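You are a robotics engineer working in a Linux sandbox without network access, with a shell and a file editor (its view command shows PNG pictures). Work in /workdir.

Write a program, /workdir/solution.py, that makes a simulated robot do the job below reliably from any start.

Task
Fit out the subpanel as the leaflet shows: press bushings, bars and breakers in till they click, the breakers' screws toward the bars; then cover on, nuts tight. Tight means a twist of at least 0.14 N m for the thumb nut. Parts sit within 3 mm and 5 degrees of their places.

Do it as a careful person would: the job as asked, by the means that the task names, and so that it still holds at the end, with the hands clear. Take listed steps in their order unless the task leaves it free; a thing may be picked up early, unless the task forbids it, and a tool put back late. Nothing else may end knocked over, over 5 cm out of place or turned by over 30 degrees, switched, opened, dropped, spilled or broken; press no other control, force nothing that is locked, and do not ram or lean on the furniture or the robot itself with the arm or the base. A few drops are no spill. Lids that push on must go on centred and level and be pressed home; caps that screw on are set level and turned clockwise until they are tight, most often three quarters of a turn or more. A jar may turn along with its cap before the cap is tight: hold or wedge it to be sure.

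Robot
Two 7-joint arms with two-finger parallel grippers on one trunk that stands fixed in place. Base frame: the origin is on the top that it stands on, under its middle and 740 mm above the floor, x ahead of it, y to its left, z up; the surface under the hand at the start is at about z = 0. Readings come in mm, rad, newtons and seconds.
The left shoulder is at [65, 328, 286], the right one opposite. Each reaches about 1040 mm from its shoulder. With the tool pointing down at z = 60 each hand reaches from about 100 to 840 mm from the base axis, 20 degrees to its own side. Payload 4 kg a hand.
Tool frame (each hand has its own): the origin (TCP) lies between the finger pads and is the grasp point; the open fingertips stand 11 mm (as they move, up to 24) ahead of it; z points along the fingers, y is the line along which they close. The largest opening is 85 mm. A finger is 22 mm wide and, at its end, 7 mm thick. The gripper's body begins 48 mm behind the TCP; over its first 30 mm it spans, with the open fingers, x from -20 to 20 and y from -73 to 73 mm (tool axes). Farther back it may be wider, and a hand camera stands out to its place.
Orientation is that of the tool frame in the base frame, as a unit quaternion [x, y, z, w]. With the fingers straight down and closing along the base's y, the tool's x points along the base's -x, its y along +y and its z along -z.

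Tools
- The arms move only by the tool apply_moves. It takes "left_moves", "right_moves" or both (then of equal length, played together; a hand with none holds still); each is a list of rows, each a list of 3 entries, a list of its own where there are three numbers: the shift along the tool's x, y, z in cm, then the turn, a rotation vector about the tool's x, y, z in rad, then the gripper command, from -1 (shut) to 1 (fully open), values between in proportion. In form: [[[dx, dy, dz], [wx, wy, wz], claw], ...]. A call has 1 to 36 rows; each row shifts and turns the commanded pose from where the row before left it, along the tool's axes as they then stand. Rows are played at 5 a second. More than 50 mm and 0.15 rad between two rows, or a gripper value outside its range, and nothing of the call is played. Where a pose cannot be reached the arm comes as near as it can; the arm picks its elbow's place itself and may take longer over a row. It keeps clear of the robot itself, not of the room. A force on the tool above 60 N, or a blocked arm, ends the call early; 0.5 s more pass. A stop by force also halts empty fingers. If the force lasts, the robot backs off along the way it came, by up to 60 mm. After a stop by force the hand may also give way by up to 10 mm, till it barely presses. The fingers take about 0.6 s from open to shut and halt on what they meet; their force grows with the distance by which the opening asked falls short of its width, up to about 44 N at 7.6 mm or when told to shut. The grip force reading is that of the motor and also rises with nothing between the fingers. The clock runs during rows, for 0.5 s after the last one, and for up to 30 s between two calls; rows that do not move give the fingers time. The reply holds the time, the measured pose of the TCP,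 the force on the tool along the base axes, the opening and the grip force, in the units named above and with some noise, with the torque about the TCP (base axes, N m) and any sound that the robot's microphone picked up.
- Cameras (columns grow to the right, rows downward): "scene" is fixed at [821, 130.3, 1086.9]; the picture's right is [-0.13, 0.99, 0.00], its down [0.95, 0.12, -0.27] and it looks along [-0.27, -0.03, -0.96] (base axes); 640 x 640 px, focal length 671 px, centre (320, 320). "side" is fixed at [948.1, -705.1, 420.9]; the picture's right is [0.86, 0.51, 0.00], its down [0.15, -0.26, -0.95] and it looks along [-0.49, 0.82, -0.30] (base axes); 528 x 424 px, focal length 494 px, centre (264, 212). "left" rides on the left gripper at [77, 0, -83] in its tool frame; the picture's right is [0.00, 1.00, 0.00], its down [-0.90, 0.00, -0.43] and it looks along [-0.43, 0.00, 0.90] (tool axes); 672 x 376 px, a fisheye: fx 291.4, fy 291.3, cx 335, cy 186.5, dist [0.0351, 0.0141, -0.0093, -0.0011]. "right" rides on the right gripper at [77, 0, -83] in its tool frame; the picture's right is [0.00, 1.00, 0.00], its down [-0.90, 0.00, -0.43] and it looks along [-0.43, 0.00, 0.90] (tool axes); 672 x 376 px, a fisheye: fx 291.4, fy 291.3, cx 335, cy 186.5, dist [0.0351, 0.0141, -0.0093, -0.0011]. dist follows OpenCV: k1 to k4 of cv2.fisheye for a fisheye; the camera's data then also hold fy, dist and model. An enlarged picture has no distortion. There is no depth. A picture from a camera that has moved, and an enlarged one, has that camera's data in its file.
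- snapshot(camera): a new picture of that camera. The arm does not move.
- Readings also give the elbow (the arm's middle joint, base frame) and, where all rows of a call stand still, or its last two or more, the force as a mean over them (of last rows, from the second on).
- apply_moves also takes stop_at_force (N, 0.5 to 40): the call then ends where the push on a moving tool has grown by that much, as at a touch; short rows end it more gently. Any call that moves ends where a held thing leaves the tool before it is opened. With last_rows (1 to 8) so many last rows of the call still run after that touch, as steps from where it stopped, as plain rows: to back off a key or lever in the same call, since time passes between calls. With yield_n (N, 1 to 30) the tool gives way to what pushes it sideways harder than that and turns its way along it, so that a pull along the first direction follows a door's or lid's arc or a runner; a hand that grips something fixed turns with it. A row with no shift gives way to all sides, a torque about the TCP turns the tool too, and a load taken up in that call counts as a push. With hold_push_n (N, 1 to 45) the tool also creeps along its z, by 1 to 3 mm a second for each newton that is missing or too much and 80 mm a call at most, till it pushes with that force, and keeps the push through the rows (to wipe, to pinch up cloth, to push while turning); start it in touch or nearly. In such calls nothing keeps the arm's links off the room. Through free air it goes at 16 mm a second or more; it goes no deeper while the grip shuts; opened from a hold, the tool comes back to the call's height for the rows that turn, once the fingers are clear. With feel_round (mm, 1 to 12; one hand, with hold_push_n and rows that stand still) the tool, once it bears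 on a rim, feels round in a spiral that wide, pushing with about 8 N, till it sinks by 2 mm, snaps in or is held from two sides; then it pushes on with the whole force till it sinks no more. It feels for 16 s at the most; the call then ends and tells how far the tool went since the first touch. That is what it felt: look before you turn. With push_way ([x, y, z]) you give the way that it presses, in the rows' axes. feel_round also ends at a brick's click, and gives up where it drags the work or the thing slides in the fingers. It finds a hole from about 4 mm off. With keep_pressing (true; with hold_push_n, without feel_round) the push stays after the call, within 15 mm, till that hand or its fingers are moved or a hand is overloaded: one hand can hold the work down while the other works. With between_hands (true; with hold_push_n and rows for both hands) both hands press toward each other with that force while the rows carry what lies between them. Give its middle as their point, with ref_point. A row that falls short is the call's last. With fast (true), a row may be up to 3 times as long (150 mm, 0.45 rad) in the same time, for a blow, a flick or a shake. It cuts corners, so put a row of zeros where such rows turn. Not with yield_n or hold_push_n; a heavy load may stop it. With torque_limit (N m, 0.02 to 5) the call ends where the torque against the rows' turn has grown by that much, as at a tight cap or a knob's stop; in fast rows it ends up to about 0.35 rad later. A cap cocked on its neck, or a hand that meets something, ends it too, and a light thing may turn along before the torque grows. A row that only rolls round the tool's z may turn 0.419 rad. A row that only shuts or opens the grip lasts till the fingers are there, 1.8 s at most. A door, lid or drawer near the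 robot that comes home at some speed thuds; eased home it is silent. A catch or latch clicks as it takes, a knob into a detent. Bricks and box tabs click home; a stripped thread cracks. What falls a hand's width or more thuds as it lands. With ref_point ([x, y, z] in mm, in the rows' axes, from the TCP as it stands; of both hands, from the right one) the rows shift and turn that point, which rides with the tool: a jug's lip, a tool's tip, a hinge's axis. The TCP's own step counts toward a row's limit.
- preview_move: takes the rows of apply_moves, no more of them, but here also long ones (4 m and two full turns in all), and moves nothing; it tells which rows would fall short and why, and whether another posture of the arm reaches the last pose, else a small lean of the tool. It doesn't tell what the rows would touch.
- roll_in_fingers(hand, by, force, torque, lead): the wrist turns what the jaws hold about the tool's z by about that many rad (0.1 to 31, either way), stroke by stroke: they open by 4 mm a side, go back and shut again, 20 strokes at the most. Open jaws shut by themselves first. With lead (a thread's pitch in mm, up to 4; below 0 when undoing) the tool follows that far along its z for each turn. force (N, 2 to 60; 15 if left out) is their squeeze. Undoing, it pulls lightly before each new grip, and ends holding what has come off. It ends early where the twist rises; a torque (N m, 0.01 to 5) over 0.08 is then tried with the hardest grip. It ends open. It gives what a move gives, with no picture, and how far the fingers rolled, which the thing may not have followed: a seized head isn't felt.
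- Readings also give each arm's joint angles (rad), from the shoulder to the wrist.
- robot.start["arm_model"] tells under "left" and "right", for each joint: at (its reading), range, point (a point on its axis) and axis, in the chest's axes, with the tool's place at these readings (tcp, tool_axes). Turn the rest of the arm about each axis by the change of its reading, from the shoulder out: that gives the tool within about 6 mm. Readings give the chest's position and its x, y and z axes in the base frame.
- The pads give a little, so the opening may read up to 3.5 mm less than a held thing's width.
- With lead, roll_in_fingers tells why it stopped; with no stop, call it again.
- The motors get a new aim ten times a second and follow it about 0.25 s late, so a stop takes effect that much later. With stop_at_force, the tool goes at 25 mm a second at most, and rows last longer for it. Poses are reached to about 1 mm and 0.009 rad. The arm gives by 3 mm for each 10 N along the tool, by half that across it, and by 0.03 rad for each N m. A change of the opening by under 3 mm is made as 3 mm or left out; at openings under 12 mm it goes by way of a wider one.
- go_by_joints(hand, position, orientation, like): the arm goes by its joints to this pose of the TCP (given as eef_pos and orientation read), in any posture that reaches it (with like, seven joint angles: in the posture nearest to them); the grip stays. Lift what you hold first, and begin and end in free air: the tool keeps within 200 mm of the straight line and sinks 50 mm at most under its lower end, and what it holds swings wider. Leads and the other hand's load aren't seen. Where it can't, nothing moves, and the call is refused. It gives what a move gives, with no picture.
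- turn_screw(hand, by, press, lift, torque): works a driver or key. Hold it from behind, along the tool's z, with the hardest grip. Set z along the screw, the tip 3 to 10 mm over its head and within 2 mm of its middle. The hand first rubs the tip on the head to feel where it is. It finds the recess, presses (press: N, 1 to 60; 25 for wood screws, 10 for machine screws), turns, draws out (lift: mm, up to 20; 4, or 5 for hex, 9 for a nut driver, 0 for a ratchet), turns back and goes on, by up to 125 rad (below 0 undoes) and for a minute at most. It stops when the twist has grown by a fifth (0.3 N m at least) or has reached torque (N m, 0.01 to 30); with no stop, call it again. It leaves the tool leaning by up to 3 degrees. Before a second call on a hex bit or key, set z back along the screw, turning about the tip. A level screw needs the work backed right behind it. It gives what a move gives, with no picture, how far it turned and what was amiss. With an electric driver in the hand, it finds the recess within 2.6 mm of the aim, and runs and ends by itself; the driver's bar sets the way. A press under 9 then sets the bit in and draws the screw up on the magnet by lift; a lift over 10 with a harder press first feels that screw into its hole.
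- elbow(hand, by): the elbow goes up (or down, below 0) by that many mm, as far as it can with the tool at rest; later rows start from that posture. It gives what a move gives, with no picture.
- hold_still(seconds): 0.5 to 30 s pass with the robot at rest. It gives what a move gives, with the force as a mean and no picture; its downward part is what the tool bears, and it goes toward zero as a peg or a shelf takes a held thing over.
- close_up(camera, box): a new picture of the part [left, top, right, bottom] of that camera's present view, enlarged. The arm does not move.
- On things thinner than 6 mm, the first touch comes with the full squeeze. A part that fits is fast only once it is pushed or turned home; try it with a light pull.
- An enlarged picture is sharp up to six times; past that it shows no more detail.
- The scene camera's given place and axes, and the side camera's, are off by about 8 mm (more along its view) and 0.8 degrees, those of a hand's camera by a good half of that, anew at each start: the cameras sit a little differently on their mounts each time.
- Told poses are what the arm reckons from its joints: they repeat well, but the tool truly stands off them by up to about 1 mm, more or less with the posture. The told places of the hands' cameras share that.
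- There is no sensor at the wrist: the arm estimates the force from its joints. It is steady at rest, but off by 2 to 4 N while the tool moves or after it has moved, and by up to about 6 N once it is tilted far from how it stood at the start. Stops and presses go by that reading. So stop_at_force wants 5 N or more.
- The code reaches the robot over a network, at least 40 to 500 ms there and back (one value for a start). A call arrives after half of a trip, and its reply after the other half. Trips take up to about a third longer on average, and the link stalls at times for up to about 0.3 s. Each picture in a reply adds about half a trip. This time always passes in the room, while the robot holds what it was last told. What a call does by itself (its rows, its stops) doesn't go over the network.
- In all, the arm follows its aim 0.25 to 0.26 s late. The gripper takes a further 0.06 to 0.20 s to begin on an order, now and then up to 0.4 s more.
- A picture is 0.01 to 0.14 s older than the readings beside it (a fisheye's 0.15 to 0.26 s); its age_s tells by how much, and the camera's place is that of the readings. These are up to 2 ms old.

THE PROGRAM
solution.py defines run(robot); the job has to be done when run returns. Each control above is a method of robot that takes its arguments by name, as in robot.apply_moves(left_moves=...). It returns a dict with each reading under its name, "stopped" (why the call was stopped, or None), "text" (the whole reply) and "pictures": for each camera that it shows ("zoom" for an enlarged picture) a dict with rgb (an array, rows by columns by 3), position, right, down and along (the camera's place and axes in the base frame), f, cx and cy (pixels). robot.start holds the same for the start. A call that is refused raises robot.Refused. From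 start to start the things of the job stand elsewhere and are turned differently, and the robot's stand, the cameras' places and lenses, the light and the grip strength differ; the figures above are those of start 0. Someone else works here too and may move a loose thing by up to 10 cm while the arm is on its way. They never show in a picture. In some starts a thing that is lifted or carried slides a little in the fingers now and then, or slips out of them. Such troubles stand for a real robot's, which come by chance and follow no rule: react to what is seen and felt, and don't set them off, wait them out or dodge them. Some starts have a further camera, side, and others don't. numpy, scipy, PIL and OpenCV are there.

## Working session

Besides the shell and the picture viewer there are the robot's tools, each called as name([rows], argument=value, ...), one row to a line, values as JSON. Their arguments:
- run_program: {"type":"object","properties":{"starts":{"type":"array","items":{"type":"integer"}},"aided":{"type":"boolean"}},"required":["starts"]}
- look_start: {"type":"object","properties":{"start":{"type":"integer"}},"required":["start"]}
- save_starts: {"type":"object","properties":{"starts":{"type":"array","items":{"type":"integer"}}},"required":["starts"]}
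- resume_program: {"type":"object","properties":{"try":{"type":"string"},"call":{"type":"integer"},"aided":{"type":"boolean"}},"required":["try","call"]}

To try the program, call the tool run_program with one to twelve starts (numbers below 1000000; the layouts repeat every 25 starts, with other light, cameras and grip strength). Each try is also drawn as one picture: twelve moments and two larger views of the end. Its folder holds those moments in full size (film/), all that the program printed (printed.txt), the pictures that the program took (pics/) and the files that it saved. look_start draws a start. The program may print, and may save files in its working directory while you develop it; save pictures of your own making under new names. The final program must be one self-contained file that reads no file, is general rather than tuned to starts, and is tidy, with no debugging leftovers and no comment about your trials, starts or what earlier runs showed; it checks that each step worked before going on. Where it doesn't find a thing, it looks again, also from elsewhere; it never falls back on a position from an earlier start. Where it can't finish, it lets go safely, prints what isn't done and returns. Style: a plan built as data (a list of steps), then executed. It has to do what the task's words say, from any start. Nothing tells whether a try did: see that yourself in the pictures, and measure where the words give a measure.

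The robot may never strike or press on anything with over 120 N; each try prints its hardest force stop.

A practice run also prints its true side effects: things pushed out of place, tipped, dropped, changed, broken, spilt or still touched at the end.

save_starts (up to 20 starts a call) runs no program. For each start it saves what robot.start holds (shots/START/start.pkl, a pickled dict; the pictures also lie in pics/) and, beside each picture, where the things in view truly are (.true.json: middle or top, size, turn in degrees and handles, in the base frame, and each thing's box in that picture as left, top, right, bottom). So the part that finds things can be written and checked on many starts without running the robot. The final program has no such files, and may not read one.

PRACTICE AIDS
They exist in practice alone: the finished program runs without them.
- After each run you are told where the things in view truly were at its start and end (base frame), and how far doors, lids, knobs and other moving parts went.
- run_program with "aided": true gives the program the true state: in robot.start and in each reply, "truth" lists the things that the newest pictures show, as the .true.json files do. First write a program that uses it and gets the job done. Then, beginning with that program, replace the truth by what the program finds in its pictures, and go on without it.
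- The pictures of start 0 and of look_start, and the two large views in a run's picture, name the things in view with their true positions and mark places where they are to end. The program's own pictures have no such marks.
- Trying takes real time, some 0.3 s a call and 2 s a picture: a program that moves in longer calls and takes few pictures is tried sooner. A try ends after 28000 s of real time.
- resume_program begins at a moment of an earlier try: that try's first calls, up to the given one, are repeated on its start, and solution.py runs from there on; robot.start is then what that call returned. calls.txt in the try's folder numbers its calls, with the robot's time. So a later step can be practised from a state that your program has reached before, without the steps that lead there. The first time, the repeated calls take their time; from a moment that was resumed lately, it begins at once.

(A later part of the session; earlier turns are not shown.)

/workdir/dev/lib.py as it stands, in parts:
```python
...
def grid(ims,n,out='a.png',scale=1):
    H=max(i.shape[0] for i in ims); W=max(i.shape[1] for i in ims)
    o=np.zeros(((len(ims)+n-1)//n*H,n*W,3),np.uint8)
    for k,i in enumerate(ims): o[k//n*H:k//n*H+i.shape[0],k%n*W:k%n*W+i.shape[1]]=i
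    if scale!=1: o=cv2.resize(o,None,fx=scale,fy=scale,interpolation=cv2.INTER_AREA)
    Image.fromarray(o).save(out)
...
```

```bash
cd /workdir; ls runs/027_start117/pics | grep png | tr '\n' ' ' | cut -c1-2500; echo; cat runs/027_start117/pics/$(ls runs/027_start117/pics | grep json | sed -n 100p); echo; awk '{print $1":"$2":"substr($4,1,5)}' runs/027_start117/calls.txt | tr '\n' ' ' | cut -c1-5500
```

```text
000_left.png 000_right.png 000_scene.png 000_side.png 008_scene.png 009_zoom.png 013_zoom.png 014_zoom.png 017_zoom.png 018_zoom.png 020_zoom.png 022_zoom.png 030_zoom.png 031_zoom.png 034_zoom.png 035_zoom.png 038_zoom.png 039_zoom.png 043_scene.png 044_zoom.png 046_zoom.png 047_zoom.png 048_zoom.png 049_zoom.png 050_zoom.png 051_zoom.png 052_zoom.png 055_zoom.png 057_zoom.png 058_zoom.png 060_zoom.png 062_zoom.png 063_zoom.png 066_zoom.png 069_zoom.png 070_zoom.png 072_zoom.png 074_zoom.png 076_zoom.png 077_zoom.png 079_zoom.png 080_zoom.png 082_zoom.png 083_zoom.png 085_zoom.png 086_zoom.png 088_zoom.png 089_zoom.png 091_zoom.png 092_zoom.png 094_zoom.png 095_zoom.png 100_zoom.png 101_zoom.png 103_zoom.png 104_zoom.png 106_zoom.png 108_zoom.png 109_zoom.png 110_zoom.png 112_zoom.png 114_zoom.png 115_zoom.png 116_zoom.png 118_zoom.png 119_zoom.png 121_zoom.png 131_zoom.png 132_zoom.png 142_zoom.png 151_scene.png 152_zoom.png 153_zoom.png 154_zoom.png 155_zoom.png 156_zoom.png 157_zoom.png 159_zoom.png 168_zoom.png 169_zoom.png 181_zoom.png 191_scene.png 192_zoom.png 193_zoom.png 194_zoom.png 195_zoom.png 196_zoom.png 197_zoom.png 201_zoom.png 209_zoom.png 210_zoom.png 222_scene.png 223_zoom.png 224_zoom.png 225_zoom.png 226_zoom.png 227_zoom.png 228_zoom.png 232_zoom.png 238_scene.png 239_zoom.png 240_zoom.png 241_zoom.png 242_zoom.png 243_zoom.png 244_zoom.png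 248_zoom.png 253_scene.png 254_zoom.png 255_zoom.png 256_zoom.png 257_zoom.png 258_zoom.png 259_zoom.png 262_zoom.png 264_scene.png 265_zoom.png 266_zoom.png 267_zoom.png 268_zoom.png 269_zoom.png 270_zoom.png 273_zoom.png 277_scene.png 278_zoom.png 279_zoom.png 280_zoom.png 281_zoom.png 282_zoom.png 283_zoom.png 285_zoom.png 287_scene.png 288_zoom.png 289_zoom.png 290_zoom.png 291_zoom.png 292_zoom.png 293_zoom.png 297_zoom.png 302_scene.png 303_zoom.png 304_zoom.png 305_zoom.png 306_zoom.png 307_zoom.png 308_zoom.png 312_zoom.png 315_scene.png 316_zoom.png 317_zoom.png 318_zoom.png 319_zoom.png 320_zoom.png 321_zoom.png 323_zoom.png 325_scene.png 326_zoom.png 327_zoom.png 328_zoom.png 329_zoom.png 330_zoom.png 331_zoom.png 335_zoom.png 337_scene.png 338_zoom.png 339_zoom.png 340_zoom.png 341_zoom.png 342_zoom.png 343_zoom.png 345_zoom.png 350_scene.png 351_zoom.png 352_zoom.png 353_zoom.png 354_zoom.png 355_zoom.png 356_zoom.png 359_zoom.png 363_scene.png 364_zoom.png 365_zoom.png 366_zoom.png 367_zoom.png 368_zoom.png 369_zoom.png 372_zoom.png 

{"position": [823.0, -116.1, 1067.4], "right": [0.2021, 0.9794, 0.0], "down": [0.9192, -0.1897, -0.3451], "along": [-0.3379, 0.0698, -0.9386], "f": 647.6, "cx": 320.0, "cy": 320.0, "age_s": 0.042}
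1:1.6:apply 2:9.7:apply 3:11.3:apply 4:13.6:elbow 5:20.6:apply 6:21.0:snaps 7:22.4:close 8:29.1:apply 9:31.6:apply 10:31.9:close 11:33.8:close 12:37.0:apply 13:37.3:close 14:38.7:close 15:42.0:apply 16:42.3:close 17:43.7:close 18:46.9:apply 19:52.4:apply 20:58.5:apply 21:60.2:apply 22:61.9:apply 23:62.2:close 24:63.9:close 25:67.0:apply 26:67.3:close 27:68.8:close 28:72.0:apply 29:72.3:close 30:73.9:close 31:76.3:apply 32:82.6:apply 33:83.2:snaps 34:91.8:close 35:92.3:close 36:92.8:close 37:93.4:close 38:93.9:close 39:94.4:close 40:94.9:close 41:95.4:close 42:131.4:apply 43:131.7:close 44:135.7:apply 45:136.0:close 46:141.8:close 47:156.5:close 48:162.3:close 49:167.3:close 50:175.2:apply 51:175.5:close 52:181.8:apply 53:182.1:close 54:193.7:close 55:204.3:close 56:216.6:close 57:227.7:close 58:244.7:close 59:256.7:close 60:269.5:close 61:277.5:close 62:287.1:close 63:300.0:close 64:315.2:close 65:327.2:close 66:339.8:close 67:352.7:close 68:367.9:close 69:382.4:close 70:393.9:close 71:406.9:apply 72:408.7:apply 73:409.7:apply 74:410.1:close 75:417.3:close 76:437.2:close 77:444.2:close 78:449.9:close 79:458.4:apply 80:458.7:close 81:464.3:close 82:478.3:close 83:484.2:close 84:491.1:apply 85:491.5:close 86:497.4:close 87:510.4:close 88:515.9:close 89:522.0:close 90:533.1:apply 91:533.4:close 92:536.7:apply 93:537.9:apply 94:539.0:apply 95:540.0:apply 96:542.0:apply 97:544.0:apply 98:545.7:apply 99:548.0:apply 100:548.3:close 101:549.6:close 102:551.6:apply 103:554.8:apply 104:555.8:apply 105:558.4:apply 106:560.0:apply 107:561.6:apply 108:562.7:apply 109:564.3:apply 110:565.7:apply 111:566.1:close 112:567.8:apply 113:569.0:apply 114:571.4:apply 115:573.0:apply 116:574.8:apply 117:580.6:apply 118:582.4:apply 119:582.8:snaps 120:583.3:close 121:583.9:close 122:584.4:close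 123:584.9:close 124:585.5:close 125:586.1:close 126:593.0:apply 127:593.3:close 128:595.4:apply 129:596.6:apply 130:597.6:apply 131:598.7:apply 132:600.9:apply 133:602.8:apply 134:604.7:apply 135:608.0:apply 136:608.3:close 137:609.4:close 138:612.0:apply 139:615.2:apply 140:616.2:apply 141:618.4:apply 142:620.1:apply 143:621.7:apply 144:622.7:apply 145:623.7:apply 146:625.4:apply 147:626.8:apply 148:627.1:close 149:628.8:apply 150:630.1:apply 151:632.6:apply 152:634.2:apply 153:635.9:apply 154:637.7:apply 155:643.2:apply 156:644.2:apply 157:645.3:apply 158:645.6:snaps 159:646.2:close 160:646.7:close 161:647.3:close 162:647.8:close 163:648.4:close 164:649.0:close 165:657.2:apply 166:658.9:apply 167:660.0:apply 168:660.3:close 169:662.2:apply 170:663.4:apply 171:664.4:apply 172:666.6:apply 173:668.1:apply 174:669.7:apply 175:671.9:apply 176:672.2:close 177:673.5:close 178:675.5:apply 179:678.7:apply 180:679.8:apply 181:682.2:apply 182:683.9:apply 183:684.9:apply 184:685.9:apply 185:687.5:apply 186:689.0:apply 187:695.9:apply 188:696.2:snaps 189:696.8:close 190:697.3:close 191:697.8:close 192:698.3:close 193:698.9:close 194:699.5:close 195:708.7:apply 196:710.5:apply 197:711.5:apply 198:711.9:close 199:725.2:apply 200:731.9:apply 201:733.0:apply 202:734.0:apply 203:734.3:snaps 204:734.9:close 205:735.4:close 206:736.0:close 207:736.5:close 208:737.0:close 209:737.6:close 210:745.6:apply 211:746.6:apply 212:747.8:apply 213:748.2:close 214:759.4:apply 215:767.2:apply 216:768.3:apply 217:769.3:apply 218:769.6:snaps 219:770.2:close 220:770.8:close 221:771.3:close 222:771.8:close 223:772.4:close 224:773.0:close 225:780.8:apply 226:782.6:apply 227:782.9:close 228:802.2:apply 229:802.5:snaps 230:803.1:close 231:803.6:close 232:804.1:close 233:804.6:close 234:805.2:close 235:805.8:close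 236:814.4:apply 237:816.1:apply 238:816.5:close 239:828.8:apply 240:836.2:apply 241:837.2:apply 242:837.5:snaps 243:838.1:close 244:838.6:close 245:839.2:close 246:839.7:close 247:840.3:close 248:840.9:close 249:846.9:apply 250:847.2:close 251:865.1:apply 252:865.4:snaps 253:866.0:close 254:866.5:close 255:867.0:close 256:867.6:close 257:868.1:close 258:868.8:close 259:876.7:apply 260:877.7:apply 261:878.7:apply 262:879.0:close 263:891.2:apply 264:898.4:apply 265:899.5:apply 266:900.5:apply 267:900.8:snaps 268:901.4:close 269:902.0:close 270:902.5:close 271:903.0:close 272:903.6:close 273:904.2:close 274:912.2:apply 275:913.2:apply 276:914.2:apply 277:914.6:close 278:925.1:apply 279:933.0:apply 280:933.3:snaps 281:933.9:close 282:934.4:close 283:934.9:close 284:935.5:close 285:936.0:close 286:936.6:close 287:942.1:apply 288:942.4:close 289:960.1:apply 290:960.5:snaps 291:961.0:close 292:961.6:close 293:962.1:close 294:962.6:close 295:963.2:close 296:963.8:close 297:971.6:apply 298:973.6:elbow 299:975.3:apply 300:975.6:close 301:996.4:apply 302:996.7:snaps 303:997.3:close 304:997.8:close 305:998.4:close 306:998.9:close 307:999.5:close 308:1000.1:close 309:1005.7:apply 310:1006.1:close 311:1022.6:apply 312:1028.5:apply 313:1030.2:apply 314:1031.3:apply 315:1031.6:snaps 316:1032.1:close 317:1032.7:close 318:1033.2:close 319:1033.7:close 320:1034.3:close 321:1034.8:close 322:1041.4:apply 323:1043.1:apply 324:1043.4:close 325:1059.4:apply 326:1064.2:apply 327:1065.3:apply 328:1065.6:snaps 329:1066.2:close 330:1066.7:close 331:1067.3:close 332:1067.8:close 333:1068.3:close 334:1068.9:close 335:1075.0:apply 336:1076.1:apply 337:1076.4:close 338:1093.1:apply 
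```

View /workdir/runs/027_start116/film.png

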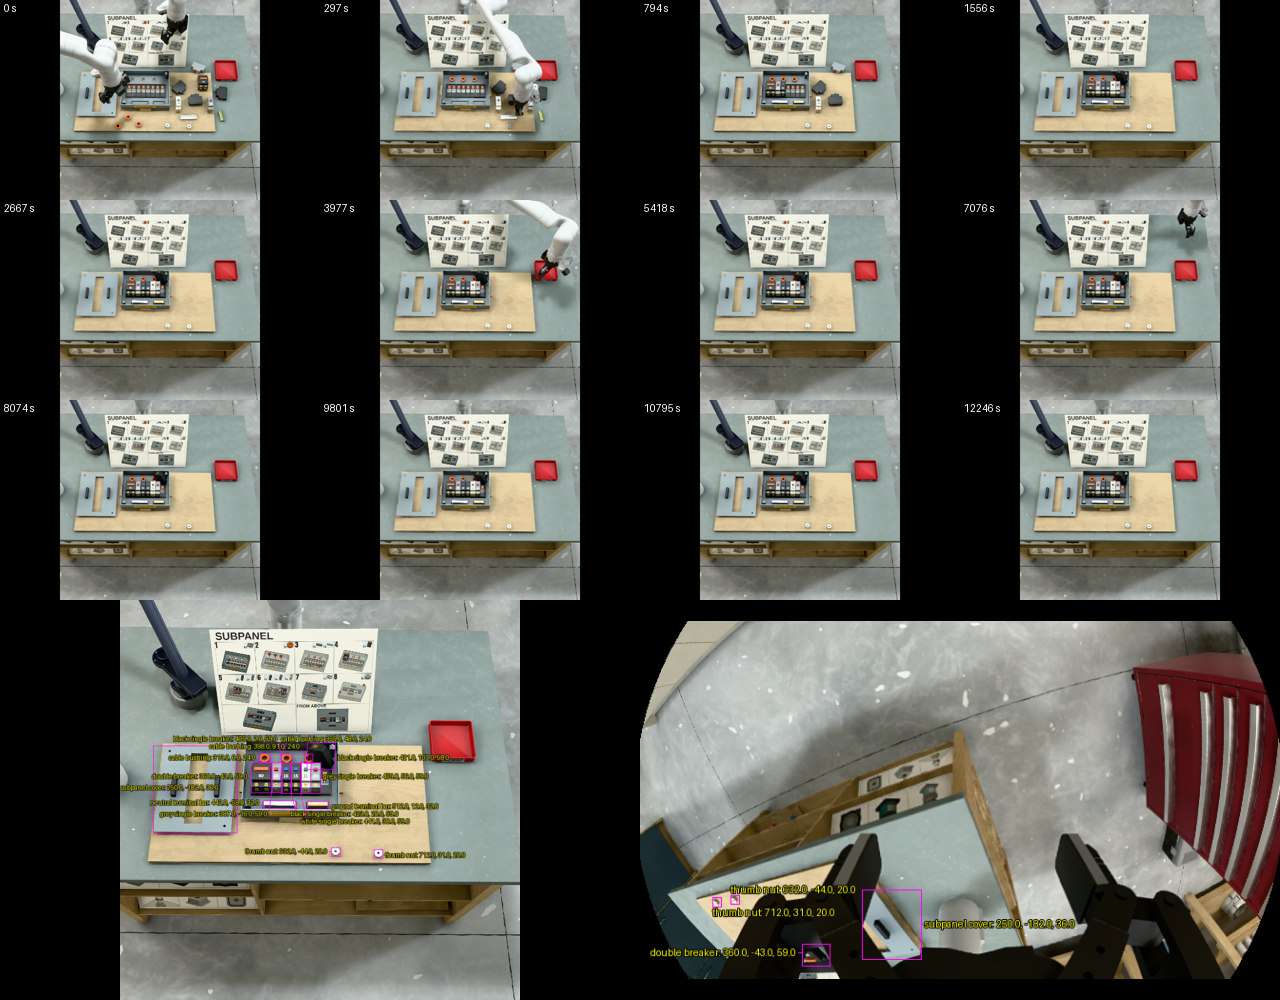

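```bash
cd /workdir/dev; cat src/e_cameras.py src/f_finding.py; cat fake.py rf.sh lib.py rp.py | head -150
```

```text
# ---------------------------------------------------------------- the cameras

class Cameras:
    """Takes enlarged pictures of places in the room."""

    def __init__(self, rig):
        self.rig, self.lenses = rig, rig.robot.start["pictures"]
        self.mounts = {camera: np.eye(4) for camera in ("scene", *HANDS)}
        self.seats = {hand: inverse(rig.tool(hand)) @ told_frame(self.lenses[hand]) for hand in HANDS}

    def frame(self, camera):
        told = self.rig.tool(camera) @ self.seats[camera] if camera in HANDS else told_frame(self.lenses[camera])
        return told @ self.mounts[camera]

    def pixels(self, camera, points):
        lens, local = self.lenses[camera], carry(inverse(self.frame(camera)), points)
        angle = np.arctan2(np.linalg.norm(local[:, :2], axis=1), local[:, 2])
        radius = np.tan(angle)
        if lens.get("model") == "fisheye":
            radius = angle * np.polyval([*lens["dist"][::-1], 1], angle ** 2)
        return [lens["cx"], lens["cy"]] + lens["f"] * radius[:, None] * unit(local[:, :2])

    def overview(self):
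        return View("scene", self.rig.call("snapshot", camera="scene")["pictures"]["scene"], self.mounts)

    def look(self, camera, points):
        """A picture that just takes in the points, as far as the camera sees them."""
        size = np.array(self.lenses[camera]["rgb"].shape[1::-1])
        pixels = np.clip(self.pixels(camera, points), 0, size)
        half = np.clip(np.ptp(pixels, axis=0).max() / 2, size.max() / 12, size.min() / 2)
        centre = np.clip((pixels.min(0) + pixels.max(0)) / 2, half, size - half)
        reply = self.rig.call("close_up", camera=camera, box=[int(v) for v in np.r_[centre - half, centre + half]])
        screens = [(hand_shape(round(self.rig.width(hand)), hand != camera), self.rig.tool(hand), 2.0)
                   for hand in HANDS]
        return View(camera, reply["pictures"]["zoom"], self.mounts, screens)

    def aim(self, hand, target, distance, yaw, lean):
        """The tool's frame that has the target in the middle of the hand's picture."""
        axes = turn(Z * yaw) @ turn(Y * lean) @ fingers_down(0 * Z, 0)[:3, :3]
        return pose(target - axes @ carry(self.seats[hand], distance * Z), axes)

    def align(self, hand, sightings, pads):
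        """Sets the camera's mount so that its sightings of the panel and of its own fingers agree.

        A sighting is the camera's told frame and the frame seen from it; with the pads the tool's frame comes too.
        Gives the panel's frame.
        """
        def misfit(values):
            mount, panel = as_frame(values[:6]), sightings[0][1] @ as_frame(values[6:])
            errors = [as_six(inverse(panel) @ told @ mount @ inverse(told) @ seen) for told, seen in sightings]
            near = [carry(told @ mount @ inverse(told) @ seen, PADS.middle) - carry(tool, PADS.middle)
                    for told, seen, tool in pads]
            return np.r_[np.ravel(errors / np.array([0.6, 0.6, 0.7, 0.004, 0.004, 0.003])), np.median(near, 0) / 0.2,
                         values[:6] / [6, 6, 6, 0.01, 0.01, 0.01], panel[2, 3] - BOARD_TOP, panel[2, :2] / 0.002]

        solution = least_squares(misfit, np.zeros(12))
        if np.abs(solution.fun).max() > 6:
            raise Trouble(f"the {hand} camera's pictures of the panel disagree")
        self.mounts[hand] = as_frame(solution.x[:6])
        return sightings[0][1] @ as_frame(solution.x[6:])
# ---------------------------------------------------------------- finding parts

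HUES = {"red": (0, 0.5), "coral": (-33, 0.33), "orange": (-42, 0.45), "brass": (-75, 0.3),
        "green": (-152, 0.2), "blue": (132, 0.28)}
SHADES = {"black": (-3, -0.35), "grey": (-0.7, 0.2), "white": (0, 2), "silver": (-0.6, 2),
          "dull": (-3, -0.1)}
LEANS = [turn(16 * DEG * (np.cos(way) * X + np.sin(way) * Y)) for way in np.arange(8) * np.pi / 4]
FAMILIES = sorted({kind.shape: [other for other in KINDS.values() if other.shape is kind.shape]
                   for kind in KINDS.values()}.values(), key=lambda kinds: -kinds[0].shape.radius)


@dataclass(eq=False)
class Part:
    kind: Kind
    frame: np.ndarray
    score: float = 0.0

    @property
    def middle(self):
        return carry(self.frame, self.kind.shape.middle)

    @property
    def corners(self):
        return carry(self.frame, self.kind.shape.corners)

    @property
    def blocks(self):
        return self.kind.shape.blocks(self.frame)

    @property
    def screen(self):
        return self.kind.shape, self.frame, 0.5

    @property
    def is_behind_robot(self):
        return self.middle[0] < 40

    def distance(self, other):
        return distances(self.blocks, other.blocks).min()

    def keep_face(self, earlier):
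        """Takes a part that looks the same both ways up to lie as it was last known to."""
        if self.kind.reversible and self.frame[:3, 2] @ earlier.frame[:3, 2] < 0:
            self.frame = self.frame @ self.kind.flip

    def update(self, seen):
        seen.keep_face(self)
        self.kind, self.frame, self.score = seen.kind, seen.frame, seen.score

    def is_near(self, other, within):
        return np.linalg.norm(self.middle - other.middle) < within

    def lies_on(self, seat, within):
        """Whether the part stands as it would on the seat, and no farther off than this."""
        distance, angle = min((gap(self.frame @ same, seat) for same in self.kind.symmetries), key=lambda each: each[1])
        return distance < within and angle < (12 if self.kind.round else 5) * DEG


def likeness(colour, tones):
    """How well each tone matches the colour, from 0 to 1."""
    chroma = np.hypot(tones[:, 0], tones[:, 1])
    if colour in HUES:
        hue, least = HUES[colour]
        off = np.angle((tones[:, 0] + 1j * tones[:, 1]) * np.exp(-1j * hue * DEG))
        return np.exp(-(off / (30 * DEG)) ** 4) / (1 + (0.75 * least / (chroma + 1e-6)) ** 6)
    low, high = SHADES[colour]
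    off = np.maximum(0, np.maximum(low - tones[:, 2], tones[:, 2] - high))
    return np.exp(-(off / 0.4) ** 2) / (1 + (chroma / 0.25) ** 6)


def judged(kinds, frame, view, others):
    """A part of each of the kinds, which share one shape, scored by its edges and its colours.

    Where two kinds fit about equally well, neither counts fully.
    """
    shape = kinds[0].shape
    edges, count = agreement(shape, frame, view, others, 1.5 * shape.grain)
    edges *= min(1, 2.5 * count / (1 + len(shape.edges_seen_from(carry(inverse(frame), view.frame[:3, 3])))))
    labels, tones = patch_tones(view, shape, frame, others)
    scores = []
    for kind in kinds:
        score = edges
        for label, colour in kind.colours.items():
            found = np.sort(likeness(colour, tones[labels == label]))
            match = (found[len(found) // 3:].sum() + 0.25) / (len(found) - len(found) // 3 + 0.3)
            score *= 1 - (0.15 if label == "metal" else 0.6) * (1 - match)
        scores.append(score)
    doubt = 0.88 if sum(score > 0.9 * max(scores) for score in scores) > 1 else 1
    return [Part(kind, frame, score * doubt) for kind, score in zip(kinds, scores)]


def find_panel(view):
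    """The panel's rough frame in a picture of the whole bench."""
    shape, centre = PANEL.shape, np.array([450, 0, BOARD_TOP])
    peaks = search(view, shape, turned_about(shape, UPRIGHT, centre, 4 * DEG), pose(centre + Z * 25), 300, 3, 6)
    frames = [fit(shape, frame, view, (8, 6, 5, 4, 3, 3, 3), (30, 30, 0.1, 0.01, 0.01, 0.2)) for _, frame in peaks]
    return ranked(judged([PANEL], frame, view, [])[0] for frame in frames)[0].frame


def family(kind):
    return next(kinds for kinds in FAMILIES if kind in kinds)


def likeliest(parts, before, worth=lambda part: part.score):
    """The best of the parts, where one like the earlier sighting is given the benefit of the doubt."""
    return max(parts, key=lambda part: worth(part) * (1.2 if part.kind is before.kind else 1)
               * (1.1 if gap(part.frame, before.frame)[1] < 1 else 1))


def ranked(parts):
    return sorted(parts, key=lambda part: -part.score)


def distinct(parts, count):
    """The likeliest of the parts that lie in different places."""
    chosen = []
    for part in ranked(parts):
        if not any(part.is_near(other, 0.6 * part.kind.shape.radius) for other in chosen):
            chosen.append(part)
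    return chosen[:count]


def levelled(kind, frame):
    """The frame tipped into the nearest of the kind's rests."""
    up = max((frame[:3, :3] @ rest[2] for rest, _ in kind.rests), key=lambda way: way[2])
    if kind.round and abs(frame[2, 2]) < 0.7:
        up = unit(Z - frame[:3, 2] * frame[2, 2])
    middle = carry(frame, kind.shape.middle)
    return pose(middle, turn(swing_between(up, Z))) @ pose(-middle) @ frame


def clearance(kind, frame, floor):
    corners = carry(frame, kind.shape.corners)
    return (corners[:, 2] - floor(kind, corners)).min()


def grounded(kind, frame, view, floor):
    """The frame, slid along the line of sight until the thing rests on the floor."""
    sight = unit(carry(frame, kind.shape.middle) - view.frame[:3, 3])
    return shifted(frame, sight * clearance(kind, frame, floor) / -sight[2])


def supported(part, floor, others):
    """Whether the part could stay as it lies: on its own footing, or at a step or another thing."""
    points = carry(part.frame, part.kind.shape.points)
    below = floor(part.kind, points)
    footing = points[points[:, 2] - below < 3] - part.middle
    if np.ptp(below) > 0 or (len(footing) and (footing @ circle(0, 0, 1, 0, 16).T).max(0).min() > 1):
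        return True
    return any(distances(part.blocks, shape.blocks(frame)).min() < 3 for shape, frame, _ in others)


def polished(kinds, frame, view, floor, others, lean):
    """Parts of these kinds, fitted from the frame on; `lean` tells how freely they may tilt."""
    kind, shape, close = kinds[0], kinds[0].shape, view.camera in HANDS

    def fitted(start, reaches):
        rise = 8
        if not close or clearance(kind, start, floor) < 4:
            start, rise = grounded(kind, start, view, floor), 0.3
        return fit(shape, start, view, np.multiply(reaches, shape.grain), (10, 10, rise, lean, lean, 0.2), others)

    frame, parts = fitted(fitted(frame, (4, 4, 3)), (3, 3, 2)), []
    if kind.reversible and frame[2, 2] < -0.3:
        frame = frame @ kind.flip
    for twin in [np.eye(4), *kind.twins]:
        parts += judged(kinds, fitted(frame @ twin, (2.5, 2, 1.5, 1.2)), view, others)
    for part in parts:
        oddities = int(clearance(kind, part.frame, floor) > 4) + (not supported(part, floor, others))
        part.score *= (1 - lean * (0.25 if close else 0.7)) * 0.85 ** oddities
    return parts


def refined(kinds, rough, view, floor, others, reach=12):
    """Parts of these kinds that the view shows near a rough frame, the likeliest first."""
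    kind, shape, close = kinds[0], kinds[0].shape, view.camera in HANDS
    middle, level = carry(rough, shape.middle), levelled(kind, rough)

    def starts(frame, tilts):
        yaws = (0,) if kind.round else np.array([-5, 0, 5]) * shape.grain / shape.radius
        turned = [pose(middle, tilt @ turn(Z * yaw)) @ pose(-middle) @ frame for tilt, yaw in product(tilts, yaws)]
        offsets = (-15, 0, 15) if close else (0,)
        guesses = [moved for guess in turned for moved in nearer_and_farther(view, shape, guess, offsets)]
        return [found for _, found in search(view, shape, guesses, pose(middle), reach, 1.5 * shape.grain, 1)]

    trials = [(frame, 0.002) for frame in starts(level, [UPRIGHT]) + [level] * close]
    if kind.leans or gap(level, rough)[1] > 0.05:
        trials += [(frame, 0.15) for frame in starts(level, LEANS) + starts(rough, [UPRIGHT]) + [rough] * close]
    return ranked(part for frame, lean in trials for part in polished(kinds, frame, view, floor, others, lean))


def rolled(part, view, floor, others):
    """Parts that lie along the same line as this slender one, on each of its rests."""
    kind, shape, line, parts = part.kind, part.kind.shape, turn(Z * heading(part.frame[:3, 0])), []
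    for rest, span in kind.rests:
        for yaw in np.arange(0, span - 1e-6, np.pi):
            level = grounded(kind, pose(part.middle, line @ turn(Z * yaw) @ rest) @ pose(-shape.middle), view, floor)
            starts = [shifted(level, line @ (x, y, 0)) for x, y in product((-4, 0, 4), (-8, -4, -2, 0, 2, 4, 8))]
            _, best = best_fit(shape, starts, view, (3, 2, 1.5), (10, 10, 0.3, 0.002, 0.002, 0.1), others=others)
            parts += polished([kind], best, view, floor, others, 0.002)
    return parts


def sightings(kinds, areas, floor, others, count):
    """Likely parts of these kinds, the likeliest first.  An area is a view, a frame on the board and a reach."""
    kind, shape, peaks = kinds[0], kinds[0].shape, []
    for view, centre, reach in areas:
        place = np.r_[centre[:2, 3], floor(kind, centre[:3, 3])]
        guesses = [frame for rest, span in kind.rests[:None if kind.leans else 1]
                   for frame in turned_about(shape, centre[:3, :3] @ rest, place, 6 * shape.grain / shape.radius, span)]
        plane = pose(carry(guesses[-1], shape.middle), centre[:3, :3])
        for score, frame in search(view, shape, guesses, plane, reach, 2 * shape.grain, count):
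            peaks.append((score + max(part.score for part in judged(kinds, frame, view, others)), frame, view))
    chosen = []
    for _, frame, view in sorted(peaks, key=lambda peak: -peak[0]):
        middle = carry(frame, shape.middle)
        near = sum(np.linalg.norm(carry(other, shape.middle) - middle) < 0.5 * shape.radius for other, _ in chosen)
        if len(chosen) < count and near < 2 + kind.leans:
            chosen.append((frame, view))
    return ranked(part for frame, view in chosen for part in refined(kinds, frame, view, floor, others))


def tumbled(kinds, windows, floor, others, count):
    """Parts of these kinds that lie in any way at all, the likeliest first.  A window is a view and a point."""
    kind, shape = kinds[0], kinds[0].shape
    peaks = [(score, frame, view) for view, centre in windows
             for score, frame in search_all_ways(view, shape, kind.round, centre)]
    fitted = []
    for _, frame, view in sorted(peaks, key=lambda peak: -peak[0])[:12 * count]:
        spread = (10, 10, 8 if view.camera in HANDS else 1, 0.2, 0.2, 0.2)
        frame = fit(shape, frame, view, np.multiply((0.14, 0.1, 0.07), shape.radius), spread, others)
        fitted.append((max(part.score for part in judged(kinds, frame, view, others)), frame, view))
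    chosen = []
    for _, frame, view in sorted(fitted, key=lambda each: -each[0]):
        if len(chosen) < count and all(gap(frame, other)[0] > 8 or gap(frame, other)[1] > 0.25 for other, _ in chosen):
            chosen.append((frame, view))
    starts = [(start, view) for frame, view in chosen
              for start in [grounded(kind, frame, view, floor)] + [frame] * (view.camera in HANDS)]
    return ranked(part for frame, view in starts for part in polished(kinds, frame, view, floor, others, 0.15))


def slid(shape, guesses, view, reach, count):
    """The guesses, slid across the line of sight to where they match best."""
    plane = pose(carry(guesses[0], shape.middle), view.frame[:3, :3] @ FINGERS_DOWN)
    return [frame for _, frame in search(view, shape, guesses, plane, reach, 0.8 * shape.grain ** 3, count)]


def in_fingers(expected, tool, pads, view, own):
    """The part as the view shows it between the pads, where it may have slid and swivelled."""
    kind, shape = expected.kind, expected.kind.shape
    angles = (0, -0.1, 0.1, -0.2, 0.2, -0.35, 0.35)
    side = 0.7 if own else 3
    spread = (5, side, 4, 0.02 * side, 0.15 if kind.leans and kind.small else 0.04, 0.02 * side)
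    best = partial(best_fit, shape, view=view, reaches=(3, 3, 2, 2, 1.5, 1, 0.8), spread=spread,
                   within=0.9, expected=expected.frame, axes=tool[:3, :3])
    guesses = [nudged(expected.frame, pads, np.r_[0 * Z, tool[:3, 1] * angle]) for angle in angles]
    guesses += [shifted(expected.frame, tool[:3, 2] * by) for by in (6, 12)]
    _, frame = best(guesses[:3] + [frame for guess in guesses for frame in slid(shape, [guess], view, 12, 2)])
    if kind.leans:
        _, frame = best([shifted(frame, tool[:3, 0] * by) for by in (0, -3, 3, -6, 6)])
        nearby = [shifted(expected.frame, tool[:3, :3] @ (x, 0, z)) for x, z in product((0, -2, 2), repeat=2)]
        _, frame = best(nearer_and_farther(view, shape, frame, (0, -2, 2, -4, 4)) + nearby, reaches=(1.5, 1.5, 1, 0.8))
    twins = [frame] + [fit(shape, frame @ twin, view, (1.5, 1), spread, axes=tool[:3, :3]) for twin in kind.twins]
    return likeliest([part for twin in twins for part in judged(family(kind), twin, view, [])], expected)


def near_seat(kind, seat, view, others):
    """The part as the view shows it on or beside its seat."""
    starts = [seat] + slid(kind.shape, [seat], view, 12, 2)
    _, frame = best_fit(kind.shape, starts, view, (3, 3, 2, 2, 1.5, 1), (5, 5, 2, 0.05, 0.05, 0.05),
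                        others=others, expected=seat)
    return judged([kind], frame, view, others)[0]
"""Kinematic dry run of the job: no pictures, parts from parts.pkl."""
from lib import *
import traceback
class Fake:
    class Refused(Exception): pass
    def __init__(s,i):
        s.start=start(i); s.arms={h:Arm(s.start,h) for h in HANDS}; s.t=0; s.n=0
        s.q={h:np.array(s.start[f'{h}_joint angles']) for h in HANDS}; s.w={h:85. for h in HANDS}
        s.T={h:s.arms[h].chain(s.q[h])[0] for h in HANDS}; s.counts={}
    def reply(s,text='',stopped=None,**k):
        d=dict(text=text,stopped=stopped,time_s=s.t,**k); s.n+=1
        for h in HANDS:
            d[f'{h}_eef_pos']=s.T[h][:3,3].copy(); d[f'{h}_orientation']=Rotation.from_matrix(s.T[h][:3,:3]).as_quat()
            d[f'{h}_joint angles']=s.q[h].copy(); d[f'{h}_grip_width']=s.w[h]; d[f'{h}_contact_force']=[0,0,0]
        return d
    def apply_moves(s,left_moves=None,right_moves=None,**o):
        h='left' if left_moves else 'right'; rows=left_moves or right_moves; s.t+=.8+.2*len(rows)
        for d,w,g in rows:
            assert np.linalg.norm(d)<5.01 and np.linalg.norm(w)<.151,(d,w)
            G=s.T[h]@pose(np.array(d)*10,turn(w)); q=s.arms[h].follow(s.q[h],G,rounds=10)
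            if q is None or s.arms[h].slack(q)<0: print('   !! unreachable',h,G[:3,3],q); return s.reply()
            s.q[h]=q; s.T[h]=G; s.w[h]=(g+1)*42.5 if g>-1 else s.width(h)
        return s.reply('heard: snap' if o.get('hold_push_n',0)>12 else '')
    def elbow(s,hand,by):
        q=s.arms[hand].follow(s.q[hand],s.T[hand],True,14); s.t+=3; s.counts['elbow']=s.counts.get('elbow',0)+1
        if q is not None: s.q[hand]=q
        return s.reply()
    def go_by_joints(s,hand,position,orientation,like):
        s.t+=np.abs(s.q[hand]-like).max()/.3; s.counts['joints']=s.counts.get('joints',0)+1
        s.q[hand]=np.array(like); s.T[hand]=pose(position,Rotation.from_quat(orientation).as_matrix()); return s.reply()
    def roll_in_fingers(s,**k): return s.reply(stopped='twist',**{'fingers rolled':0})
import lib; lib.PATIENCE=2
def dry(i,verbose=True,parts=None):
    f=Fake(i); job=Job(f); M,P=pickle.load(open(f'../runs/012_start{i}/cal.pkl','rb')); W=job.world
    job.park(*HANDS)
    W.panel=W.bench=P; W.loose=[Part(KINDS[n],fr,sc) for n,fr,sc in parts or pickle.load(open(f'../runs/012_start{i}/parts.pkl','rb'))]
    W.survey=W.inspect=W.measure_panel=W.measure_row=W.measure_stud=lambda *a:True; W.take=W.loose.remove; job.in_place=lambda *a:True; job.hunt=lambda k:None; job.examine=lambda h,k:job.held[k].part(job.rig.tool(k))
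    job.lower=lambda hand,tool,beyond:job.rig.go(hand,shifted(tool,Z*job.step.touch*(beyond==6)))
    co=job.close_on; held={}; ev=[]
    f.width=lambda h:held.get(h,0)
    def close_on(h,g,tool,*a):
        held[h]=g.width; ev.append('%s w%d t%d'%(h[0].upper(),g.width,tilt_of(tool)/DEG)); co(h,g,tool,*a)
    job.close_on=close_on; sd=job.set_down
    job.set_down=lambda h:(ev.append('down(%s)'%job.held[h].kind.name[:2]),sd(h),ev.append(str(carry(inverse(P),W.loose[-1].middle).round()[:2])))
    tv=job.rig.travel
    def travel(h,G,*a):
        try: tv(h,G,*a)
        except Trouble: print('TRAVEL',h,job.rig.tool(h)[:3,3],job.rig.joints(h),'->',G[:3,3],G[:3,2],job.rig.arms[h].posture(G)); raise
    job.rig.travel=travel
    for st in PLAN:
        t0=time.time(); t=f.t; ev.clear(); ok=job.persist(st.name,partial(job.fit_part,st))
        print(f'{st.name[:7]}[{" ".join(ev)}] {f.t-t:.0f}s/{time.time()-t0:.1f}'+('' if ok else ' FAILED'),end='; ',flush=True)
        if not ok: break
    print('\n== start',i,'robot %.0f s'%f.t,f.n,'calls',f.counts)
if __name__=='__main__':
    for i in map(int,sys.argv[1:]): dry(i)
f(){ for i in $*; do OMP_NUM_THREADS=1 timeout 130 python fake.py $i 2>&1 | sed -E 's/bushing\[[^;]*t0\][^;]*; //g; s/thumb n\[. w20 t0\][^;]*; //g; s/[0-9]+ A br\[. w44 t0\][^;]*; //g'; done; }
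f $1 > o1.txt & f $2 > o2.txt; wait; cat o1.txt o2.txt
import glob,pickle,json,sys,time,os
from PIL import Image
for _f in sorted(glob.glob('/workdir/dev/src/*.py')): exec(compile(open(_f).read(),_f,'exec'))
np.set_printoptions(precision=2,suppress=True,linewidth=170)
def start(i): return pickle.load(open(f'/workdir/shots/{i}/start.pkl','rb'))
def truth(i):
    th={}
    for f in sorted(glob.glob(f'/workdir/shots/{i}/pics/*.true.json')):
        for t in json.load(open(f))['things']:
            th.setdefault((t['name'],tuple(t['centre'])),dict(t,cams=[]))['cams'].append(f.split('_')[-1].split('.')[0])
    return list(th.values())
def true_panel(i):
    c=[t for t in truth(i) if 'cover' in t['name']][0]
    for yaw in (c['yaw']-90,c['yaw']+90):
        if 0<yaw%360<180: return pose(c['centre'],turn(Z*yaw*DEG))@pose([252,20,-22])
def draw(v,items,up=1,gam=.7,others=()):
    im=(255*(cv2.resize(v.rgb,None,fx=up,fy=up,interpolation=cv2.INTER_CUBIC)/255.)**gam).astype(np.uint8)
    for it in items:
        shape,frame=it[:2]
        i=visible_edges(v,shape,frame,others); uv=v.project(carry(frame,shape.points[i]))[0]
        for u in (uv+.5)*up-.5: cv2.circle(im,tuple(np.round(u*16).astype(int)),12,(255,0,255),-1,cv2.LINE_AA,4)
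        if len(it)>2 and len(uv): cv2.putText(im,it[2],(int(uv[:,0].min()*up),int(uv[:,1].min()*up-3)),0,.45,(0,0,0),3); cv2.putText(im,it[2],(int(uv[:,0].min()*up),int(uv[:,1].min()*up-3)),0,.45,(255,255,0),1)
    return im
def grid(ims,n,out='a.png',scale=1):
    H=max(i.shape[0] for i in ims); W=max(i.shape[1] for i in ims)
    o=np.zeros(((len(ims)+n-1)//n*H,n*W,3),np.uint8)
    for k,i in enumerate(ims): o[k//n*H:k//n*H+i.shape[0],k%n*W:k%n*W+i.shape[1]]=i
    if scale!=1: o=cv2.resize(o,None,fx=scale,fy=scale,interpolation=cv2.INTER_AREA)
    Image.fromarray(o).save(out)
def records(f):
    out=[]
    with open(f,'rb') as h:
        while True:
            try: d=pickle.load(h)
            except EOFError: break
            out+=d if isinstance(d,list) else [d]
    return out
def view_of(d,mounts):
    p=dict(d['pic'])
    if 'jpg' in p: p['rgb']=cv2.imdecode(p['jpg'],1)
    return View(d['cam'],p,mounts,[(hand_shape(round(w),h!=d['cam']),d[h],2.) for h,w in zip(HANDS,d['w'])])
"""Replays recorded moments: job=at(run,n,name) gives a Job whose robot answers with the recorded replies from call n+1."""
from lib import *
import lib
np.set_printoptions(precision=1)
_C={}
def rec(run):
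    if run not in _C:
        R=records(f'../runs/{run}/rec.pkl'); _C[run]=(R[0][2],{r[1]:r for r in R if r[0]=='reply'},[r for r in R if r[0]=='state'])
    return _C[run]
@lru_cache(None)
def files(run):
    R=rec(run)[1]; ns=[n for n in R if R[n][3].get('pictures')]
    fs=sorted(glob.glob(f'../runs/{run}/pics/*.png'),key=lambda f:int(os.path.basename(f).split('_')[0])); fs=[f for f in fs if int(os.path.basename(f).split('_')[0])]
    return dict(zip(ns,fs[-len(ns):] if len(fs)>len(ns)+1 else fs))
def reply(run,n):
    x=dict(rec(run)[1][n][3]); x['pictures']={c:dict(p,rgb=np.array(Image.open(files(run)[n]).convert('RGB'))) for c,p in x.get('pictures',{}).items()}
    return x
class Replay:
    class Refused(Exception): pass
    def __init__(s,run,n): s.run,s.n,s.start=run,n,rec(run)[0]
    def __getattr__(s,name):
        def f(**k):
            s.n+=1; assert rec(s.run)[1][s.n][2]==name,(name,s.n); return reply(s.run,s.n)
        return f
def moments(run,name): return [r[1] for r in rec(run)[2] if r[2]==name]
def at(run,n,name):
    _,_,_,args,s=[r for r in rec(run)[2] if r[1]==n and r[2]==name][-1]; j=Job(Replay(run,n)); W=j.world
    W.loose=[Part(KINDS[k],f,c) for k,f,c in s['loose']]; W.ghosts=[Part(NUT,pose(g-NUT.shape.middle)) for g in s['ghosts']]; W.seats=[(KINDS[k],f) for k,f in s['seats']]; W.panel,W.bench=s['panel'],s['bench']
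    j.cameras.mounts.update(s['mounts']); j.held={h:Grip(KINDS[k],f,w,st) for h,(k,f,w,st) in s['held'].items()}
    j.step=next((p for p in PLAN if p.name==s['step']),None); j.failures=list(s['failures']); j.rig.asked=dict(s['asked']); j.rig.reading=s['reading']
    W.leads=[Part(KINDS[k],f,c) for k,f,c in s.get('leads',[])]; W.lifted={KINDS[k] for k in s.get('lifted',[])}; j.rig.clicks=s.get('clicks',0)
    j.args=[Part(KINDS[a[1]],a[2],a[3]) if isinstance(a,tuple) and a[0]=='lead' else W.loose[a[1]] if isinstance(a,tuple) and a[0]=='part' else KINDS[a[1]] if isinstance(a,tuple) and a[0]=='kind' else a for a in args]
    ov=lambda k:View('scene',reply(run,k)['pictures']['scene'],j.cameras.mounts)
    if s.get('overview'): W.overview=ov(s['overview'])
    for k,m,fs in s.get('before',[]): W.before={KINDS[k]:(ov(m),[Part(KINDS[k],f) for f in fs])}; W.change=differences(W.before[KINDS[k]][0],W.overview)
    look=j.cameras.look; j.views=[]
    j.cameras.look=lambda *a:(j.views.append(look(*a)),j.views[-1])[1]
    return j
def diff(a,b): v=as_six(inverse(a)@b); return '%s %s'%(v[:3],v[3:]/DEG)
```

```bash
cd /workdir/dev; python - <<'E'
from lib import *
ims=[np.array(Image.open(f'../runs/027_start117/pics/{n}_zoom.png').convert('RGB').resize((400,400))) for n in ('055','057','060','066','072','085','232','248','262','273','285','297')]
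grid(ims,4,'a.png')
E
cd ../runs/027_start116; ls pics | grep -c png; grep -n -E 'snaps' calls.txt | awk '{print $1":"$2}' | cut -d: -f2- | tr '\n' ' '; echo; ls pics | grep scene.png | sort -n | tr '\n' ' '; ls film
```

```text
1180
7:20.0 33:76.0 56:143.0 89:192.8 117:235.3 148:282.0 182:362.0 208:424.0 255:533.4 299:620.6 331:672.5 360:718.9 400:793.9 441:870.9 471:916.5 490:946.1 511:986.3 533:1030.3 559:1095.3 616:1238.9 647:1310.0 839:2743.7 1056:4153.2 1277:5627.5 1383:6382.7 1505:7228.3 1632:8074.4 1750:8840.7 1965:10176.6 2063:10795.1 2178:11468.7 
000_scene.png 009_scene.png 043_scene.png 071_scene.png 108_scene.png 139_scene.png 173_scene.png 211_scene.png 239_scene.png 289_scene.png 335_scene.png 368_scene.png 398_scene.png 439_scene.png 481_scene.png 511_scene.png 530_scene.png 551_scene.png 573_scene.png 600_scene.png 659_scene.png 691_scene.png 896_scene.png 1120_scene.png 1346_scene.png 1454_scene.png 1578_scene.png 1707_scene.png 1826_scene.png 2043_scene.png 2142_scene.png 2258_scene.png 00_0s.png
01_297s.png
02_794s.png
03_1556s.png
04_2667s.png
05_3977s.png
06_5418s.png
07_7076s.png
08_8074s.png
09_9801s.png
10_10795s.png
11_12246s.png
```

View /workdir/dev/a.png

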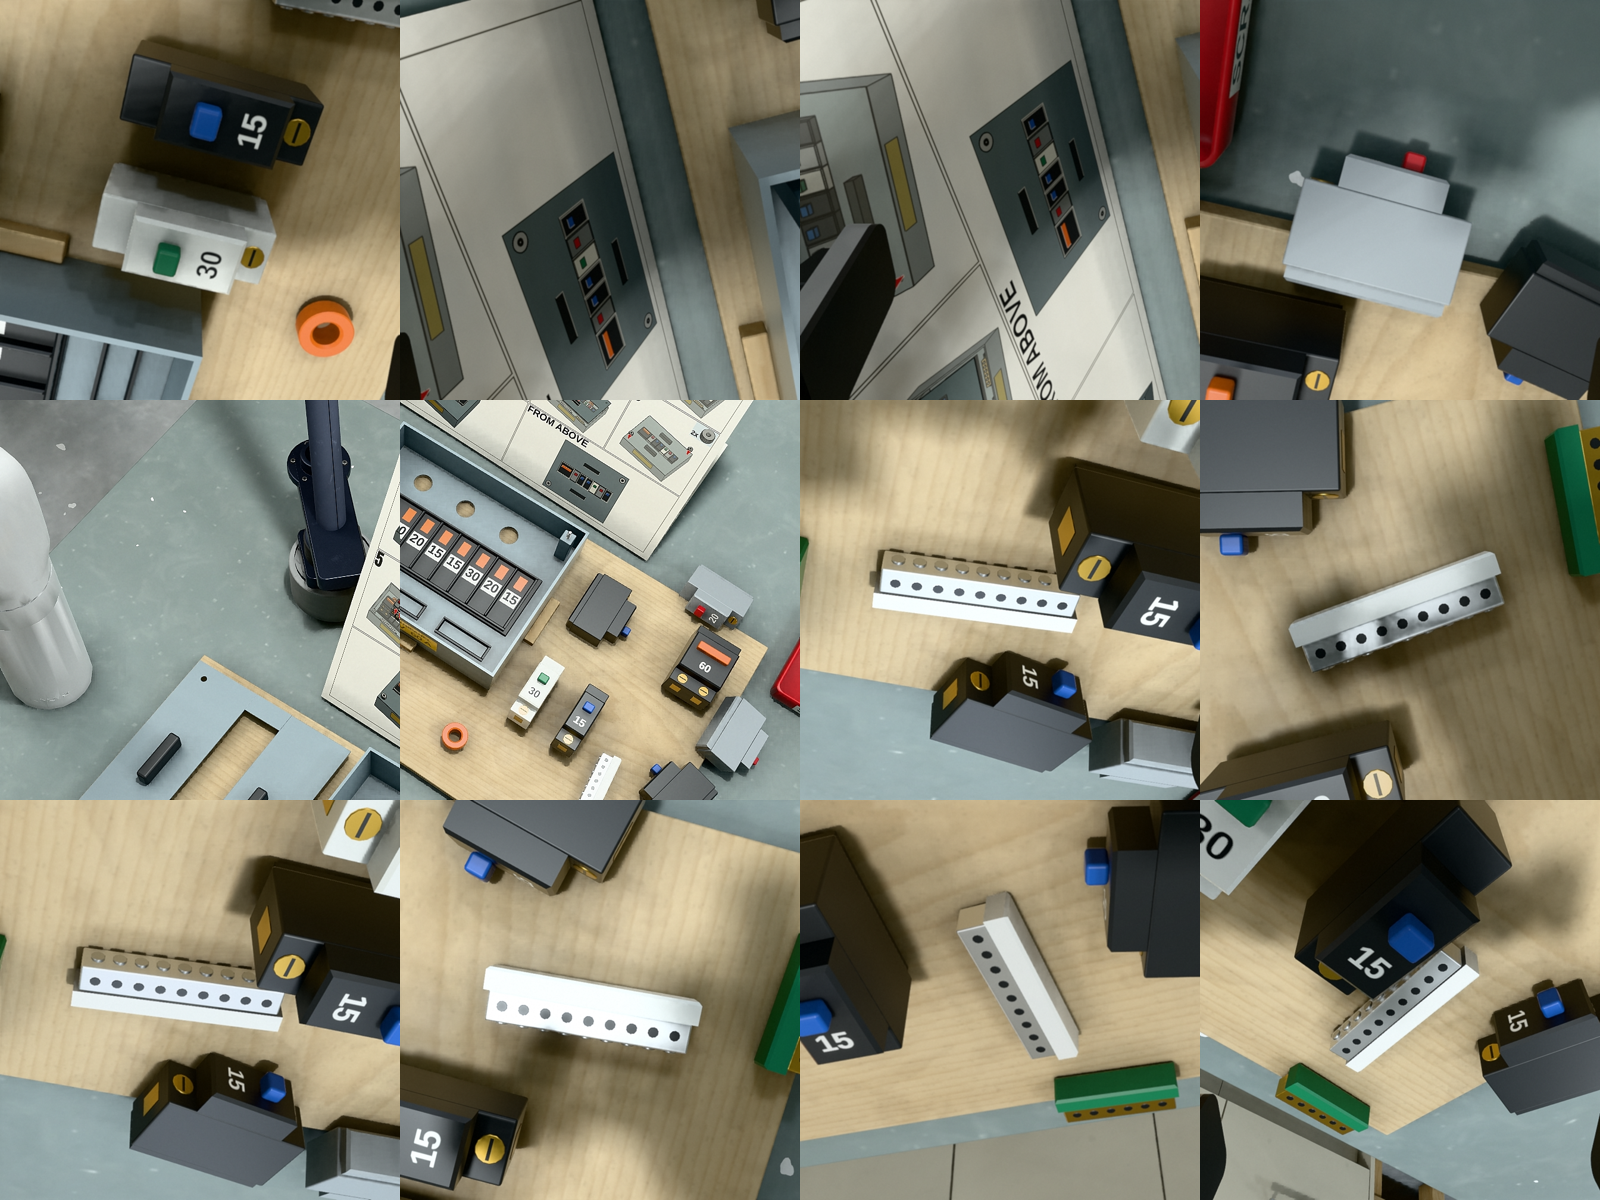

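save_starts(starts=[116,117])

```text
shots/116: start.pkl, pics/000_scene.true.json, pics/000_right.true.json, pics/000_left.true.json, pics/000_side.true.json
shots/117: start.pkl, pics/000_scene.true.json, pics/000_right.true.json, pics/000_left.true.json, pics/000_side.true.json
```

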